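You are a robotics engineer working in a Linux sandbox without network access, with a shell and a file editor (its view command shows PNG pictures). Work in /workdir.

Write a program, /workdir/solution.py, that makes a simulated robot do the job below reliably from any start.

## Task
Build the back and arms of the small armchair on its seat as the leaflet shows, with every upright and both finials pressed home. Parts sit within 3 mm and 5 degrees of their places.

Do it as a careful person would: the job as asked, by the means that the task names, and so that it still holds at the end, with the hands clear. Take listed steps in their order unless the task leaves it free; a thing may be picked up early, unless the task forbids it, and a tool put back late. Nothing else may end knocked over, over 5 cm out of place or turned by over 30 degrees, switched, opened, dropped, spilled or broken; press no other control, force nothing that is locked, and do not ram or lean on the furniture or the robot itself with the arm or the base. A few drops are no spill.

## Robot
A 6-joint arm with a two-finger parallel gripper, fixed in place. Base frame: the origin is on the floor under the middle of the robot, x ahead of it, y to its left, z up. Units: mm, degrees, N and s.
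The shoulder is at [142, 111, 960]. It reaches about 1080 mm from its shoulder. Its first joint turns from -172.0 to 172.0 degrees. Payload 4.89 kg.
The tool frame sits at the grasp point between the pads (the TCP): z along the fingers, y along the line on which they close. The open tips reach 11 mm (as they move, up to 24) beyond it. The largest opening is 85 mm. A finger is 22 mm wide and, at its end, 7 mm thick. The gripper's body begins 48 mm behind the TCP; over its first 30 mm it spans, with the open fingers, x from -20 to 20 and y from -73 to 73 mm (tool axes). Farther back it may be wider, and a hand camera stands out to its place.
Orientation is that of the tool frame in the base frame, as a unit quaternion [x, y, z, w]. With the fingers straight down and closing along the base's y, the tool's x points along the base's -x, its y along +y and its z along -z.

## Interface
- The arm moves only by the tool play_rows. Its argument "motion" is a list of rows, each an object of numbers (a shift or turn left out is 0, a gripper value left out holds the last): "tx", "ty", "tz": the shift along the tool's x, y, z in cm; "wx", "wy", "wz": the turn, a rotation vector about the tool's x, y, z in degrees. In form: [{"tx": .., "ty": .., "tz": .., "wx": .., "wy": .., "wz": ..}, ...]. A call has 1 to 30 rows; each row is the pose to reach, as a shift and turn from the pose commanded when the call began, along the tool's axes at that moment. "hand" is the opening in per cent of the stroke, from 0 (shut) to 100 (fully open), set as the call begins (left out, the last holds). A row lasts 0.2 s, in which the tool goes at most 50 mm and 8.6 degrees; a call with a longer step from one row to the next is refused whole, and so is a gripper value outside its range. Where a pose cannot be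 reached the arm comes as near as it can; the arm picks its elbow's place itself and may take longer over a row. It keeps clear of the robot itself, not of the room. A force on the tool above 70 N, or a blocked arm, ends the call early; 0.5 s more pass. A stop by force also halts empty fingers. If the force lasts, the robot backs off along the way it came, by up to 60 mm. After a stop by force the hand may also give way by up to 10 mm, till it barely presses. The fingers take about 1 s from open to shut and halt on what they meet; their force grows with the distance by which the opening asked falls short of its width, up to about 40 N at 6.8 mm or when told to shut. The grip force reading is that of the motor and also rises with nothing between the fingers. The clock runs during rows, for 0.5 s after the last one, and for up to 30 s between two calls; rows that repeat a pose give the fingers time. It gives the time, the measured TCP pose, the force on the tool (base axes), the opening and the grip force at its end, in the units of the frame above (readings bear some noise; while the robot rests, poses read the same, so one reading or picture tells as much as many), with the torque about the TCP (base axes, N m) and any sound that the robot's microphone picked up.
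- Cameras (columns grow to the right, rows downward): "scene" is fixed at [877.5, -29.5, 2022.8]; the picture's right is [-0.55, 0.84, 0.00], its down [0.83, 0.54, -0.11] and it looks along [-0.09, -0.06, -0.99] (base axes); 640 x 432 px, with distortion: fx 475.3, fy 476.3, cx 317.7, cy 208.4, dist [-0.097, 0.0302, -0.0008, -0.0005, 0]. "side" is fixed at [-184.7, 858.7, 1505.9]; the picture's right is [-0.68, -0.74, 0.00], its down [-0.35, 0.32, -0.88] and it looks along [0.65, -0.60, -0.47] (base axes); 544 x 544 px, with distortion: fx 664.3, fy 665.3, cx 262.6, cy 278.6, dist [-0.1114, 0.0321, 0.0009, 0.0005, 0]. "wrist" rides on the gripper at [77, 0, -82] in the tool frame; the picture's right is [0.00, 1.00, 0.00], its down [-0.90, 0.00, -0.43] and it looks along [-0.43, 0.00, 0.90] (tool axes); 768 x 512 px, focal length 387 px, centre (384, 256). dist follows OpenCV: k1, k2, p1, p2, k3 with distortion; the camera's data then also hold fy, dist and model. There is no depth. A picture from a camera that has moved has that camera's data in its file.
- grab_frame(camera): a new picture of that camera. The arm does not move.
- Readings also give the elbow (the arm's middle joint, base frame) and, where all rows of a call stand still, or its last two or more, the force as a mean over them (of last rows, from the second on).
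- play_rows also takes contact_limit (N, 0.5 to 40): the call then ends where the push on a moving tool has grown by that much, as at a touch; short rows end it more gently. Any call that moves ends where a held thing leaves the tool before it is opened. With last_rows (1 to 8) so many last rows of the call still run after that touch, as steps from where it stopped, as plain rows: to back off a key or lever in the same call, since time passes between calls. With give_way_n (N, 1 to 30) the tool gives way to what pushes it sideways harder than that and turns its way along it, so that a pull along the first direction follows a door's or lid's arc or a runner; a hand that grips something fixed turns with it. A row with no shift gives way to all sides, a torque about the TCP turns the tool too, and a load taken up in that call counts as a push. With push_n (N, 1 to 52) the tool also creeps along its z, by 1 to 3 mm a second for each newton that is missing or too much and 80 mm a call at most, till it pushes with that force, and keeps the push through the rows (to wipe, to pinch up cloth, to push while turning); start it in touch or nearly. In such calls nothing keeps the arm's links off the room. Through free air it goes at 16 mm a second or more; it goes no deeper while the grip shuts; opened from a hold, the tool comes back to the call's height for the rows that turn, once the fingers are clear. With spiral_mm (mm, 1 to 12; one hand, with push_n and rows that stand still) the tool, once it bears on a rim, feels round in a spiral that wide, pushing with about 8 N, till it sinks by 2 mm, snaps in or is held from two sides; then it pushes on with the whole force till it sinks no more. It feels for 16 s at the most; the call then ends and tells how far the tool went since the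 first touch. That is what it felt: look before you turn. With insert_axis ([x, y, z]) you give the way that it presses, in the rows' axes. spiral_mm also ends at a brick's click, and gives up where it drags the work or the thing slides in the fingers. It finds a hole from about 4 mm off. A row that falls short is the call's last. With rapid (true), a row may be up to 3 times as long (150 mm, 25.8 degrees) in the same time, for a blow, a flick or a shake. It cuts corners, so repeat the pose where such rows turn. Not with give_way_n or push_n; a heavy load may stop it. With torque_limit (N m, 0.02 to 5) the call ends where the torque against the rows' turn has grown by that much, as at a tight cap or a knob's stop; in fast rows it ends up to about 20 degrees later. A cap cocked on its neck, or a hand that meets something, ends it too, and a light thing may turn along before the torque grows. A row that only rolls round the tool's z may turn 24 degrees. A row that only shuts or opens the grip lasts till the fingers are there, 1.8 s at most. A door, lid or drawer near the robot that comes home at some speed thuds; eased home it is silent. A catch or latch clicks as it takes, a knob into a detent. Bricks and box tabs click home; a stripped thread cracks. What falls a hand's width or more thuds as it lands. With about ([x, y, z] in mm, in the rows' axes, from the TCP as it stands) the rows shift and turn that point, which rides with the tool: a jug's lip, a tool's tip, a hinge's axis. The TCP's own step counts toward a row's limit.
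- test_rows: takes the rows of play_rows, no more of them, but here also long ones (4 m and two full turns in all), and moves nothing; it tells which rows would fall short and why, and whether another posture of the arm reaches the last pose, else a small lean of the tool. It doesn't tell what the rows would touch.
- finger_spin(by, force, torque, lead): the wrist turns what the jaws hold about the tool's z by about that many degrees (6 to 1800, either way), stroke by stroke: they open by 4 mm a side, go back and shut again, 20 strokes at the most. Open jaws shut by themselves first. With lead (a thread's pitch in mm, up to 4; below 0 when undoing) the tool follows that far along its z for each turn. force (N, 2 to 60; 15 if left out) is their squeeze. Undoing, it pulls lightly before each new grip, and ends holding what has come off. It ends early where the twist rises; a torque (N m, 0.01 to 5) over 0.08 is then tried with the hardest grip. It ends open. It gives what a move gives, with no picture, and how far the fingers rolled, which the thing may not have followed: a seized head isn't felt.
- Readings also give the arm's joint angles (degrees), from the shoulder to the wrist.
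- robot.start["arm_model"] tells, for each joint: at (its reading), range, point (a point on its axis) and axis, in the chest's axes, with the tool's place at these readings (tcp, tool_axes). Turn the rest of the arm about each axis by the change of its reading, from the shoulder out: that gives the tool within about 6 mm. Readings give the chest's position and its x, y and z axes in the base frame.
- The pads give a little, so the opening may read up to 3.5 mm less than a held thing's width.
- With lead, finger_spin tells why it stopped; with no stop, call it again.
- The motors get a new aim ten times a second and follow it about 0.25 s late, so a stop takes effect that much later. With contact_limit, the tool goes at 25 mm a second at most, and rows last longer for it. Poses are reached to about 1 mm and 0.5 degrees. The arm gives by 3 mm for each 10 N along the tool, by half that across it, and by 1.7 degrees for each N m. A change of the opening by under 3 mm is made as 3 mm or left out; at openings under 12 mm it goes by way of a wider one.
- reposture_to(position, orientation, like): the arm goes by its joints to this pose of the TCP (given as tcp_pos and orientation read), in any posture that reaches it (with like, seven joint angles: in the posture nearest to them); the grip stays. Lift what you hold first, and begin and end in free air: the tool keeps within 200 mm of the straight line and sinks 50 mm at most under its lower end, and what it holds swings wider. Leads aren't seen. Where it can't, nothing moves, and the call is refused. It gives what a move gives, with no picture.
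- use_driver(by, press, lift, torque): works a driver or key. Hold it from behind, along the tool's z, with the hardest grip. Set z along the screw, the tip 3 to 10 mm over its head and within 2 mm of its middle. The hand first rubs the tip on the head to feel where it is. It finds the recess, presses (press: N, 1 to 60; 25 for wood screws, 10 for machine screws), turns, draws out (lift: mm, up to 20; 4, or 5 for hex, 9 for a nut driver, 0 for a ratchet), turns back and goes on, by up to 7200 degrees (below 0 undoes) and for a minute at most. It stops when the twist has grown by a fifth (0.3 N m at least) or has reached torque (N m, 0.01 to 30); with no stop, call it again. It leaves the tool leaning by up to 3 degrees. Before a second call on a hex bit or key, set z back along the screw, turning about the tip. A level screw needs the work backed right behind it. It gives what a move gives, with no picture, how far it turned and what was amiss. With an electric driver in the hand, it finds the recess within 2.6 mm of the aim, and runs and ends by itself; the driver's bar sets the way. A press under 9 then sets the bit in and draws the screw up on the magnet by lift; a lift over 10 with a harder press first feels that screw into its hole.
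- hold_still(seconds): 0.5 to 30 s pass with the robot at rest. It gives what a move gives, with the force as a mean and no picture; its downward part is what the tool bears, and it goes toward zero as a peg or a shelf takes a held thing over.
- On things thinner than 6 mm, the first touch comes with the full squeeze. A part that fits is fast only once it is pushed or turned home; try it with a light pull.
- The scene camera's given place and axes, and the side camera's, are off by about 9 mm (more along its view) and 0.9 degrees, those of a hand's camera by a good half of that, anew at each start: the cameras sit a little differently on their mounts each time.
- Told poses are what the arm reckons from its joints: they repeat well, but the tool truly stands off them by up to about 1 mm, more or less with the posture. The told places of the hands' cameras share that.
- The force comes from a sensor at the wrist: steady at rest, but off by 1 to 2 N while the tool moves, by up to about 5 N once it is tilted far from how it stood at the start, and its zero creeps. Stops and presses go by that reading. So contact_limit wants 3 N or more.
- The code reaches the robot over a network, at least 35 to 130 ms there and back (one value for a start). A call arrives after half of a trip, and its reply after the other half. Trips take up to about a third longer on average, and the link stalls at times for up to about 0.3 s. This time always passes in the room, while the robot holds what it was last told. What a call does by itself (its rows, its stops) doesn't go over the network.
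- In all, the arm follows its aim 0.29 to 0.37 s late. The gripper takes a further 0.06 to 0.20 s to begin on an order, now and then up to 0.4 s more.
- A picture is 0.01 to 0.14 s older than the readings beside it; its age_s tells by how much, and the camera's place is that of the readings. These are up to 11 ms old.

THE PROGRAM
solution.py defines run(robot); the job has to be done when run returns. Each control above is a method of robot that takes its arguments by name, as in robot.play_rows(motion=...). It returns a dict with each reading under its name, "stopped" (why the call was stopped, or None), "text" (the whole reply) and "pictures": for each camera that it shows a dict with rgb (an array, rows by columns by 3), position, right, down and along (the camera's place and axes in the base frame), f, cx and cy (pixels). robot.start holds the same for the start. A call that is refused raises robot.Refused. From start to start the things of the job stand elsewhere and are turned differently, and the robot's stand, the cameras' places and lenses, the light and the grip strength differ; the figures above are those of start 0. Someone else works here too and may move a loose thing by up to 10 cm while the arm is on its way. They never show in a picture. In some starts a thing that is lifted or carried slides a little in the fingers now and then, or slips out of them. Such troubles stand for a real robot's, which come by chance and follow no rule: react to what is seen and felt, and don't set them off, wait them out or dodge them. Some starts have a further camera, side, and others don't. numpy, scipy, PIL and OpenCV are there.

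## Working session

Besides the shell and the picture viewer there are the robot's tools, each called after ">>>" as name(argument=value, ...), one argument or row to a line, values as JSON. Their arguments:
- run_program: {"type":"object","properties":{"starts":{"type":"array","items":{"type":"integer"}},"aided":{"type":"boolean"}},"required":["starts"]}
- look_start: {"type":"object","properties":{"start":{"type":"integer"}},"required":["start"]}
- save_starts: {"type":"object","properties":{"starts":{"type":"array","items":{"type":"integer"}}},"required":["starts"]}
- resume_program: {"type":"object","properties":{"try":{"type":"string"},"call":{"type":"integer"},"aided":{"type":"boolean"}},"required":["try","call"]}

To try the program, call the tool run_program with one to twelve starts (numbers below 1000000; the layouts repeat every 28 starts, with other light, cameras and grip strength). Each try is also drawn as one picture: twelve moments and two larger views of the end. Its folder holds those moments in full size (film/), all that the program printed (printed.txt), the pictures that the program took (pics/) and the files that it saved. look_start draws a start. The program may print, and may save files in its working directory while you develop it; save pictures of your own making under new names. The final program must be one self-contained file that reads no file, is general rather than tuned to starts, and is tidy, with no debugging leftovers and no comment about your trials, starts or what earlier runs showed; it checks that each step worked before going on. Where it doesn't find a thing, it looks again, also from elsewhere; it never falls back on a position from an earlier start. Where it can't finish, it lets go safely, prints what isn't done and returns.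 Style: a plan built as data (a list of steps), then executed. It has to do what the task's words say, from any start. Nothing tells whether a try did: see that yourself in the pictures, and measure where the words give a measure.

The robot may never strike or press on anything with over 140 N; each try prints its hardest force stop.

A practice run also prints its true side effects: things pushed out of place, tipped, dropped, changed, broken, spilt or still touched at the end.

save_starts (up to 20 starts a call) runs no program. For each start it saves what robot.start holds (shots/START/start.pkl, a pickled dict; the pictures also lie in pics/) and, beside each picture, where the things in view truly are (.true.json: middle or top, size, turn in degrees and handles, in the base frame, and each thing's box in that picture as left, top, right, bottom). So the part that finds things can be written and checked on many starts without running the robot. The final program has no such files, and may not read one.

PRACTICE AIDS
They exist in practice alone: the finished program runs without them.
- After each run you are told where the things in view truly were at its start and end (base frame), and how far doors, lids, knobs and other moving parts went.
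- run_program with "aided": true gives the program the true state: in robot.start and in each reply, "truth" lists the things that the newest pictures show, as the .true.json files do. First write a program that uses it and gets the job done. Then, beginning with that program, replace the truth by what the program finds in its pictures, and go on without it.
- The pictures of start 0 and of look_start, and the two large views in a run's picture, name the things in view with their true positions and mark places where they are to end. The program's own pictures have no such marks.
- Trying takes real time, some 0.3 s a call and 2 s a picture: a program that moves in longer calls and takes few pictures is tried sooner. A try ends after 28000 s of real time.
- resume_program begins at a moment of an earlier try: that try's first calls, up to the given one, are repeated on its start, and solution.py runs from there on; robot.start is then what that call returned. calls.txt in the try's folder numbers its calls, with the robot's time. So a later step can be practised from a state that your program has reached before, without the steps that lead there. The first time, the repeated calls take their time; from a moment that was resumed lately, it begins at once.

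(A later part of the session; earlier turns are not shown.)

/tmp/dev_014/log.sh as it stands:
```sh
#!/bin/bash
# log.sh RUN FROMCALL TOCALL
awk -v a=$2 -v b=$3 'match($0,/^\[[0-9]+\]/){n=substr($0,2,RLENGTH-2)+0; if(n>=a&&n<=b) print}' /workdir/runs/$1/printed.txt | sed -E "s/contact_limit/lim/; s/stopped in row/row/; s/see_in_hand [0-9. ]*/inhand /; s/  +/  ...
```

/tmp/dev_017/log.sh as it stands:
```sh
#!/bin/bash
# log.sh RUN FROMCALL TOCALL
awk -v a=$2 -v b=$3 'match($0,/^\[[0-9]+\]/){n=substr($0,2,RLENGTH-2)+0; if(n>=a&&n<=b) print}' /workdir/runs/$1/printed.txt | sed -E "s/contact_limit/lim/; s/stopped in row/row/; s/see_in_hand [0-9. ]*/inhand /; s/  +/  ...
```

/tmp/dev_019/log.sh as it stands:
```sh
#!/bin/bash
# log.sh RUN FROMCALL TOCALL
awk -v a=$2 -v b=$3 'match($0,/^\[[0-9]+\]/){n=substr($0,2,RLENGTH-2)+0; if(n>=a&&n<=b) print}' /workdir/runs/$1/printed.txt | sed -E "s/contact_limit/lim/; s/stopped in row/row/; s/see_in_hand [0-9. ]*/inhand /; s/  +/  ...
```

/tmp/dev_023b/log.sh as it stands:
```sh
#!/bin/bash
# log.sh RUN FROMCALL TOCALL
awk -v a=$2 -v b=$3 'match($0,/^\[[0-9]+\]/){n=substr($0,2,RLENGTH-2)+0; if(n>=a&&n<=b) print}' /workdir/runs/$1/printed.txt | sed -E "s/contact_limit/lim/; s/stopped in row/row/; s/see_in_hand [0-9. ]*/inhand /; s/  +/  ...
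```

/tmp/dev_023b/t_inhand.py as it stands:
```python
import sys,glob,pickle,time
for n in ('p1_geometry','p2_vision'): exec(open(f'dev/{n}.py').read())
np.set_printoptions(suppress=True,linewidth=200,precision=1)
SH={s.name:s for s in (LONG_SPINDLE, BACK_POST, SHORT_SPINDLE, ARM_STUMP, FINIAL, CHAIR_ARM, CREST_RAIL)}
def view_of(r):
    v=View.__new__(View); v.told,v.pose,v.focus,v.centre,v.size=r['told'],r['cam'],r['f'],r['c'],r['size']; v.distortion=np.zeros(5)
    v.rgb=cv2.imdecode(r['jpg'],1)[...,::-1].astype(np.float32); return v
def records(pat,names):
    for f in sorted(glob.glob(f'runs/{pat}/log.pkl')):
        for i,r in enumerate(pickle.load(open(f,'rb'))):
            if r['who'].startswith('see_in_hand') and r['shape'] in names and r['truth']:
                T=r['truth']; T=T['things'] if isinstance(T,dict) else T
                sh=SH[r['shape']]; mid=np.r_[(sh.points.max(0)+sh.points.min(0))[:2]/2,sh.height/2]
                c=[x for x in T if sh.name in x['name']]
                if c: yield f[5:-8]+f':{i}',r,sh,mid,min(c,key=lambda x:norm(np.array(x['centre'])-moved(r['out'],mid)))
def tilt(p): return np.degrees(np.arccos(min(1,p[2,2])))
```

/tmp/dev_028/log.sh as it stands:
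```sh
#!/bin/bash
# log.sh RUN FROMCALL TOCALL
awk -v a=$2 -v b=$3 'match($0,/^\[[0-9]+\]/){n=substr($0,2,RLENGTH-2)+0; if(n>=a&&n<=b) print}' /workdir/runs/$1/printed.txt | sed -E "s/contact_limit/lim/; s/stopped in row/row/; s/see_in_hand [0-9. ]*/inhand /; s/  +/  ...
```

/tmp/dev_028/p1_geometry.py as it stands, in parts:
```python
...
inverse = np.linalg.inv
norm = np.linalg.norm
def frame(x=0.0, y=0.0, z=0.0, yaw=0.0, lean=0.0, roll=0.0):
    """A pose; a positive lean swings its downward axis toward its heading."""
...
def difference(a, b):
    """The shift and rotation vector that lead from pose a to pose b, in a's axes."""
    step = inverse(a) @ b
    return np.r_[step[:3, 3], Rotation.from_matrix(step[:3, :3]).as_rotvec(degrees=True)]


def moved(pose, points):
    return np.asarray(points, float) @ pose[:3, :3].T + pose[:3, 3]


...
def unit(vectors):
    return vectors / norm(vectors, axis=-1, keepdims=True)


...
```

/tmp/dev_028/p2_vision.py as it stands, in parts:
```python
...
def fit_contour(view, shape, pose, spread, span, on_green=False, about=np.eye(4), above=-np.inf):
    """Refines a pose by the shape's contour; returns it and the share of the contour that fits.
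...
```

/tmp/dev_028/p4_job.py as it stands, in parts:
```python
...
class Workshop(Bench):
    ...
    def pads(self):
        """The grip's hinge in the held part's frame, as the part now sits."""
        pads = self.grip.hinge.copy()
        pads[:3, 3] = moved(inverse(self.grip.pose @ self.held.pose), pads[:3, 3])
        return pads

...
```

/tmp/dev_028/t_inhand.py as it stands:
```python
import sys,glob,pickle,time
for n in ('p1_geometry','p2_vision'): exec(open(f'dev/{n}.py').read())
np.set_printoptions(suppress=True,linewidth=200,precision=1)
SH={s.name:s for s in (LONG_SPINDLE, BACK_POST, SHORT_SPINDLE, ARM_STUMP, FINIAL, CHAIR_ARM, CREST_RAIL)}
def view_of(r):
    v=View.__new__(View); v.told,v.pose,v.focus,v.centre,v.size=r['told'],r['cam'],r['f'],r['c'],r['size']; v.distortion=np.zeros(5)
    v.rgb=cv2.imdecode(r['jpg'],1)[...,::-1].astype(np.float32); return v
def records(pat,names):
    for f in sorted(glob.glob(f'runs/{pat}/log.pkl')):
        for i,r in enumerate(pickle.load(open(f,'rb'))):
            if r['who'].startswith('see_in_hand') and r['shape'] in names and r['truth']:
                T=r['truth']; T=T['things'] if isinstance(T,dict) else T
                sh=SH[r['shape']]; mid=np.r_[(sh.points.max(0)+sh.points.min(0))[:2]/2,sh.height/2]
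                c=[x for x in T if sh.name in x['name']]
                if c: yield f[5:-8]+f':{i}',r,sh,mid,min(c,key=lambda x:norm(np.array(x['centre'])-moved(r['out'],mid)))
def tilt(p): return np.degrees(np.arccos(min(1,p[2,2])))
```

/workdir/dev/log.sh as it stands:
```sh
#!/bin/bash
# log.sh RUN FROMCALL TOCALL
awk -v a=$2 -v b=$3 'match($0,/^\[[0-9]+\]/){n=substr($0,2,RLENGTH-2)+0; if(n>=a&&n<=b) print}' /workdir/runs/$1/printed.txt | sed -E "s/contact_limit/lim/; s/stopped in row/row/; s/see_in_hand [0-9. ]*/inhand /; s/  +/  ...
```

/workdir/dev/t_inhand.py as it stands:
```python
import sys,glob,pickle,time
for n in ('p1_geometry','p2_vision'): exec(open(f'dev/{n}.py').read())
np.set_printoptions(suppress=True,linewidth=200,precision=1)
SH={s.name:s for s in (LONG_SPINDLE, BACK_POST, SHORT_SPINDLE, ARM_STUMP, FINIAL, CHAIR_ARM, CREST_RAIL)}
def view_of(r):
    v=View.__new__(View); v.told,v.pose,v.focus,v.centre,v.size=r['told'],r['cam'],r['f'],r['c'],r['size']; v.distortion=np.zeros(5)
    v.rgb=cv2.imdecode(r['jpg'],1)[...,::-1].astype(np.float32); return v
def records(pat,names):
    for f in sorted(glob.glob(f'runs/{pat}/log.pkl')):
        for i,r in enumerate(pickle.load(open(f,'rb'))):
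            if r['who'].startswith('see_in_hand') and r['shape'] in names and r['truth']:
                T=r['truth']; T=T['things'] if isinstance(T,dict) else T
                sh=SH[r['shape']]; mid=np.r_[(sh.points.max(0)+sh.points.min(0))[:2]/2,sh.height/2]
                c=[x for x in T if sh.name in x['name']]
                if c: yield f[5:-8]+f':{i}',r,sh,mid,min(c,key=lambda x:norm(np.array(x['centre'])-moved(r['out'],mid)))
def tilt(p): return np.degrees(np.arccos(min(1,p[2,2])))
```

```bash
cd /workdir; dev/log.sh 028_start72 40 60 170 | grep -v find; dev/log.sh 028_start72 395 492 170 | grep -v " find "
```

```text
[44] set_gap<take<move_aside hand: 0.0 [812.3 281.9 784.9] F [-1.3 2.7 10.5] M0.80 gap 22.4 27.1 
[45] shift<relax<take [812.6 281.3 786.3] F [1.5 2.2 10.8] M0.63 gap 21.1 27.6 
[46] shift<relax<take [812.3 280.8 786.8] F [0. 0.3 5.2] M0.33 gap 21.1 27.1 
[47] shift<relax<take [812.3 280.7 787.2] F [0.4 -0.4 2.2] M0.16 gap 21.1 27.6 
[48] shift<lift<take lim: 6 [812.4 280.2 831.5] F [0.1 -0.3 -0.7] M0.04 gap 20.7 27.5 
[55] shift<put_down<move_aside lim: 6 [803. 373.7 791.6] F [-1.1 0.2 -1.8] M0.12 gap 20.7 27.8 
[56] shift<put_down<move_aside lim: 6 [803.1 373.9 778.5] F [-1.1 0.4 -1.7] M0.10 gap 20.7 28.4 
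[56] TROUBLE the crest rail doesnt come to rest in put_down<move_aside<lay_ready
[57] set_gap<free_hand hand: 0.0 [803.1 373.9 778.5] F [-1.1 0.4 -1.6] M0.15 gap 20.7 27.7 
[58] fit#6 inhand crest rail moved [0.1 -0.2 8.8 -0.5 -0.1 -0.2] share 1.00 yaw 85.5 true-fit [-2.2 -0.1 -0.3] yaw -4.0 tilt 1
[59] shift<lift<set_back lim: 6 [803.4 373.5 818.5] F [-1. 0.3 -2.1] M0.14 gap 20.7 27.5 
[397] glide<hop<_hop2 [687.3 19.7 861.] F [1.4 -0.6 0.8] M0.28 gap 13.3 27.9 
[398] fit#32 hop long spindle moved [-0.7 -1.1 0. -0.2 0.6 0.] share 0.39 yaw -14.6 true-fit [-12.6 3.2 -53.6] yaw -120.0 tilt 4
[398] HOPFAIL [687.3 19.7 861.] 13.3
[399] set_gap<carry<enter hand: 0.0 [687.3 19.7 861.] F [1.4 -0.4 0.8] M0.21 gap 13.3 27.2 
[400] shift<lift<carry lim: 6 [687.2 19.8 906.4] F [1.1 -0.4 0.5] M0.13 gap 13.3 28.0 
[401] fit#33 inhand long spindle moved [-12.6 -0.2 -55. 0.1 6.2 -0.] share 0.79 yaw -14.6 true-fit [-11.7 2.6 1.7] yaw -120.0 tilt 0
[432] fit#34 inhand long spindle moved [0.2 -0.3 -0. -0.1 -0.1 -0.] share 0.75 yaw -44.7 true-fit [-9.2 8.3 0.1] yaw -150.0 tilt 6
[436] shift<touch_off<enter lim: 4 [894.4 -54.8 883.8] F [1. -0.7 3.] M0.37 gap 13.3 27.5 row 18: touch 
[437] shift<enter [894. -55. 913.6] F [1.2 -0.7 1.5] M0.33 gap 13.3 27.7 
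[441] fit#35 inhand long spindle moved [-1.6 0.5 0. 0.1 -0. -0.] share 0.80 yaw -45.1 true-fit [-8.4 6.7 -1.8] yaw -150.0 tilt 6
[441] joint [0. 0.]
[445] shift<feel_down<_feel2 lim: 5 [908.1 -67.8 879.2] F [0.9 -1.1 6.7] M0.39 gap 13.3 28.3 
[445] left 11.4
[446] shift<press [907.5 -68. 878.4] F [1. -1. 9.2] M0.49 gap 13.3 28.2 
[447] shift<press [907.3 -67.5 877.9] F [1.1 -1.5 12.2] M0.38 gap 13.3 27.9 
[448] shift<press [907.2 -67.6 875.4] F [0.8 -1.2 12.6] M0.36 gap 13.3 28.0 
[449] shift<press [907. -67.5 875.2] F [0.4 -1.2 16.1] M0.40 gap 13.3 27.8 
[450] shift<press [907. -67.7 875.] F [0.5 -0.4 19.5] M0.44 gap 13.3 27.6 
[451] shift<press [907. -67.2 873.9] F [-0.1 -0.5 23.8] M0.47 gap 13.3 27.6 
[452] shift<press [907. -67.4 871.5] F [0.4 -1.1 23.6] M0.51 gap 13.3 27.9 
[453] shift<press [907.1 -67.6 867.1] F [0.9 -1.5 20.5] M0.38 gap 13.3 27.4 
[454] shift<relax<press [907.4 -67.8 867.1] F [2. -2. 8.6] M0.40 gap 13.3 27.7 
[455] shift<relax<press [907.7 -68. 867.] F [2.4 -2. 3.4] M0.40 gap 13.3 27.7 
[456] set_gap<let_go hand: 31.8 [907.8 -68. 867.] F [1.1 -1.1 2.3] M0.37 gap 26.9 0.1 
[458] set_gap<tamp hand: 0.0 [865.8 -26.5 913.2] F [1.1 -1.3 2.2] M0.39 gap 0.0 22.9 
[464] shift<tamp lim: 5 [909.7 -69.2 1008.2] F [0. -0.1 4.7] M0.06 gap 0.0 22.6 row 29: touch 
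[465] shift<press<tamp [909.5 -69.1 1008.1] F [-0. -0.2 3.7] M0.11 gap 0.0 22.7 
[466] shift<press<tamp [909.4 -69. 1007.8] F [-0.1 -0.1 8.4] M0.11 gap 0.0 22.3 
[467] shift<press<tamp [910.1 -69. 1007.8] F [-0.3 0.1 11.7] M0.16 gap 0.0 22.4 
[468] shift<press<tamp [909.8 -68.7 1007.7] F [-0.5 0.3 16.3] M0.23 gap 0.0 22.9 
[469] shift<press<tamp [909.9 -69.4 995.6] F [0.5 -0.8 0.3] M0.03 gap 0.0 22.6 
[470] shift<press<tamp [909.9 -69.5 993.1] F [0.4 -0.9 0.3] M0.09 gap 0.0 22.7 
[471] shift<press<tamp [910.1 -69.8 990.4] F [0.2 -0.8 0.3] M0.11 gap 0.0 22.8 
[472] shift<press<tamp [910.1 -69.6 988.1] F [0.1 -0.3 0.1] M0.03 gap 0.0 22.7 
[473] shift<press<tamp [910.3 -69.7 985.3] F [0.2 -0.5 0.2] M0.07 gap 0.0 23.2 
[474] shift<press<tamp [910.4 -69.9 983.1] F [0.1 -0.4 0.3] M0.04 gap 0.0 22.7 
[475] shift<press<tamp [910.2 -69.9 980.2] F [0.2 -0.4 0.1] M0.05 gap 0.0 22.4 
[476] shift<press<tamp [910.4 -69.9 978.4] F [0. -0.6 0.3] M0.10 gap 0.0 22.1 
[477] shift<press<tamp [910.3 -68.8 975.8] F [0.1 -0.8 0.4] M0.11 gap 0.0 22.5 
[478] shift<press<tamp [910.5 -69.3 972.6] F [0.5 -0.9 0.5] M0.11 gap 0.0 22.6 
[479] shift<tamp [910.4 -68.9 1017.9] F [0.1 -0.2 -0.4] M0.03 gap 0.0 22.9 
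[479] TROUBLE the long spindle cant be pressed home in tamp<carry_out<_carry2
[487] set_gap<tamp hand: 0.0 [250.2 -450. 1129.9] F [-0.5 -0. -0.7] M0.12 gap 0.0 23.0 
[490] shift<tamp lim: 5 [909.5 -68.8 1005.9] F [0.2 -0.4 0.1] M0.06 gap 0.0 22.3 
[491] shift<tamp lim: 5 [909.4 -69.5 994.3] F [0.1 -0.2 0.2] M0.04 gap 0.0 22.4 
[491] TROUBLE the long spindle has fallen from its place in tamp<carry_out<_carry2
```

```bash
cd /workdir; cat > dev/t_loose.py <<'E'
exec(open('dev/t_inhand.py').read())
from multiprocessing import Pool
PINS=('long spindle','back post','short spindle','arm stump')
R=[x for x in records('02[4-9]_*',PINS) if x[4]['tilt']<45]
def pads_of(r):
    p=moved(inverse(r['pose']),moved(r['tool'],(0,0,11))); return frame(z=p[2])
def search(r,sh,spread,pitches,shifts=(0,),step=7,span=10):
    v=view_of(r); pads=pads_of(r); out=[]
    for st,pitch,dx in product(np.arange(60,sh.height+14,step),pitches,shifts):
        hinge=frame(z=st); guess=r['pose']@pads@frame(dx,lean=pitch)@inverse(hinge)
        pose,share=fit_contour(v,sh,guess,spread,span,about=hinge); out.append((share-abs(pitch)/300,pose,hinge))
    return max(out,key=lambda o:o[0]),v
def err(r,pose,mid,t):
    e=(np.array(t['centre'])-moved(pose,mid)); h=unit(r['tool'][:3,2]*[1,1,0])
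    return f"{e@h:5.1f}{e[2]:5.1f} t{tilt(pose):3.0f}"
def one(x):
    name,r,sh,mid,t=x; s=f"{name[2:]:14}{sh.name[:5]:6}t{t['tilt']:2} | {r['share']:.2f}{err(r,r['out'],mid,t)}"
    for spread,pitches,shifts in V:
        (score,pose,hinge),v=search(r,sh,spread,pitches,shifts)
        pose,score=fit_contour(v,sh,pose,spread,5,about=hinge)
        s+=f" | {score:.2f}{err(r,pose,mid,t)}"
    return s
V=[([3,.5,3,.3,4,.3],range(-36,37,12),(0,)),([8,.5,8,.3,8,.3],range(-36,37,12),(0,)),([4,.5,4,.3,4,.3],range(-24,25,12),(0,-12))]
if __name__=='__main__':
    sel=[x for x in R if norm(difference(x[1]['pose'],x[1]['out'])[:3])>8 or norm(np.array(x[4]['centre'])-moved(x[1]['out'],x[3]))>5]
    print(len(R),len(sel))
    with Pool(2) as p:
        for s in p.imap(one,sel[10:]): print(s,flush=True)
E
nproc; time python dev/t_loose.py
```

```text
< truncated: earlier output is in /tmp/bash_jobs.1000/60917ba595e6/stdout >
6.9  0.3 t  1 | 0.96 -4.7  4.0 t  6 | 0.96  0.1  1.2 t  7 | 0.97 -2.6  2.8 t  6
6_start57:43  short t 6 | 0.89 -7.3  0.1 t  0 | 0.89 -3.5  0.1 t  3 | 0.97  0.5  1.2 t  7 | 0.97 -1.9  2.5 t  7
6_start57:44  short t 6 | 0.91 -5.4  0.4 t  1 | 0.92 -3.1  1.7 t  4 | 0.96  0.5  2.2 t  7 | 0.97 -0.3  2.8 t  7
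6_start58:27  back  t 0 | 0.99 -0.5 -0.2 t  0 | 0.95 -0.2  0.1 t  0 | 0.96 -0.8  0.4 t  0 | 0.95 -0.5  0.3 t  0
6_start64:16  long  t12 | 1.00  4.9 -1.6 t 11 | 0.99  3.7 -0.9 t 11 | 0.99  3.3 -0.6 t 11 | 0.98  6.0 -2.1 t 10
6_start64:17  long  t 2 | 0.98  5.2 -0.3 t  0 | 0.98  3.6  0.7 t  0 | 0.98  2.8  1.0 t  0 | 0.98  3.3  0.8 t  0
6_start73:24  long  t41 | 0.64  8.1 27.7 t  4 | 0.71 16.4 17.5 t 26 | 0.72  0.9  2.2 t 35 | 0.72 29.1 24.1 t 17
6_start73:25  long  t37 | 0.73  6.4 -1.5 t 27 | 0.89  1.5 -1.7 t 37 | 0.89  1.0 -1.2 t 38 | 0.71 30.9 33.2 t  8
6_start73:26  long  t37 | 0.92  5.0 -3.2 t 32 | 0.94  4.0 -2.8 t 33 | 0.92  2.8 -2.0 t 34 | 0.94  3.7 -2.6 t 34
6_start73:27  long  t37 | 0.91  5.1 -3.1 t 32 | 0.91  3.6 -2.5 t 34 | 0.92  3.7 -2.5 t 33 | 0.94  3.4 -2.3 t 34
6_start73:28  long  t37 | 0.94  5.1 -2.8 t 31 | 0.91  3.5 -2.4 t 34 | 0.91  3.4 -2.4 t 34 | 0.95  5.7 -3.7 t 32
6_start73:29  long  t37 | 0.95  5.1 -3.1 t 32 | 0.96  3.8 -2.4 t 33 | 0.96  3.1 -2.0 t 34 | 0.85 16.8  7.8 t 23
6_start73:30  long  t37 | 0.96  4.9 -3.0 t 32 | 0.94  3.7 -2.5 t 34 | 0.94  2.9 -1.9 t 35 | 0.95  3.4 -2.3 t 34
7_start71:9   long  t 5 | 0.74-13.1 10.7 t  2 | 0.94 -2.9  2.7 t  5 | 0.95  2.5  0.7 t  7 | 0.95 -0.2  1.7 t  6
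7_start71:10  long  t 7 | 0.71-14.6  9.6 t  1 | 0.91 -5.2 -3.3 t  4 | 0.97  1.5 -0.4 t  8 | 0.98 -1.7  1.2 t  8
7_start71:11  long  t 9 | 0.99 -5.8  3.9 t  8 | 0.98 -3.5  3.4 t  9 | 0.99  2.1  1.2 t 10 | 0.98  0.4  1.8 t 10
7_start71:17  long  t 0 | 0.98  1.5 -0.6 t  0 | 0.98  4.0 -0.8 t  1 | 0.99  4.5 -1.0 t  2 | 0.99  7.2 -2.2 t  2
7_start71:24  long  t 3 | 0.78-11.5  6.2 t  0 | 0.97 -2.7  3.0 t  3 | 0.96  3.0  0.5 t  5 | 0.96  3.3  0.3 t  5
7_start71:25  long  t 3 | 0.68-11.4  6.3 t  0 | 0.89 -3.1  3.0 t  3 | 0.96  1.6  1.0 t  4 | 0.93  2.6  0.4 t  4
7_start71:26  long  t 2 | 0.94 -6.0  3.7 t  1 | 0.96 -2.8  2.9 t  3 | 0.97  2.4  0.5 t  4 | 0.98  2.9  0.2 t  4
7_start73:9   long  t 2 | 0.96 -3.0  3.0 t  2 | 0.96 -1.8  1.5 t  2 | 0.96  0.5  0.6 t  1 | 0.96 -0.9  1.1 t  2
7_start73:16  long  t 1 | 0.90  0.3  1.3 t  1 | 0.90  0.8 -0.7 t  1 | 0.89  0.6 -0.5 t  1 | 0.93  6.8 -2.7 t  1
7_start76:9   long  t 1 | 0.97 -0.7 -0.2 t  1 | 0.96  0.3  1.0 t  0 | 0.96  1.8  0.1 t  0 | 0.96  4.3 -1.4 t  0
7_start76:16  long  t 6 | 0.84-15.8 -4.3 t  4 | 0.98 -3.4  2.8 t  7 | 0.98  3.0  0.1 t  8 | 0.98 -0.4  1.5 t  7
7_start76:17  long  t10 | 0.96-11.9  7.5 t  9 | 0.79 -9.4 -5.4 t  2 | 0.97  4.6 -0.4 t 11 | 0.97  5.0 -0.6 t 11
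7_start76:18  long  t 1 | 0.96 -5.0  3.6 t  1 | 0.98 -1.1  2.2 t  2 | 0.98  3.9 -0.7 t  3 | 0.98  1.3  0.8 t  3
7_start76:23  long  t 1 | 0.98 -1.7  2.7 t  2 | 0.98  1.0  1.0 t  2 | 0.98  3.3 -0.3 t  3 | 0.98  1.8  0.6 t  2
7_start76:30  long  t 7 | 0.81-16.6 -8.7 t  6 | 0.91 -6.4  5.3 t  8 | 0.96  2.7 -0.5 t  9 | 0.97  0.4  0.4 t  8
7_start76:31  long  t13 | 0.76-13.6-10.5 t  0 | 0.97 -1.7  2.7 t 14 | 0.98  5.2  0.1 t 15 | 0.99  5.4 -0.2 t 15
7_start76:32  long  t12 | 0.97 -7.1  2.9 t 12 | 0.99 -2.6  2.2 t 13 | 0.97  4.1 -0.4 t 15 | 0.99 -1.3  1.9 t 14
7_start76:42  back  t 1 | 0.90 -1.1 -2.4 t  1 | 0.95  2.6 -2.0 t  0 | 0.95  3.1 -2.0 t  1 | 0.95  2.7 -1.9 t  0
8_start59:14  long  t 0 | 0.97 -7.2  4.0 t  1 | 0.96 -2.0  2.6 t  1 | 0.96  4.0 -0.5 t  2 | 0.97  1.7  0.7 t  1
8_start59:15  long  t 1 | 0.96 -6.4  3.9 t  0 | 0.97 -0.6  1.3 t  1 | 0.97  3.4 -0.6 t  2 | 0.95  4.8 -1.3 t  3
8_start59:21  long  t 5 | 0.97  2.7 -0.5 t  3 | 0.96  1.2  0.4 t  4 | 0.96  0.6  0.6 t  4 | 0.98  5.8 -1.6 t  3
8_start72:33  long  t 0 | 0.79-12.0  1.7 t  6 | 0.88 -7.8  7.1 t  2 | 0.98  2.9  0.1 t  1 | 0.99  2.5  0.3 t  1
8_start72:34  long  t 6 | 0.75-12.4  0.1 t  0 | 0.94 -5.1  4.0 t  5 | 0.96  2.9  0.1 t  7 | 0.96  3.1 -0.1 t  7
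Still running in the background as job /tmp/bash_jobs.1000/60917ba595e6 (pid 9498).
```

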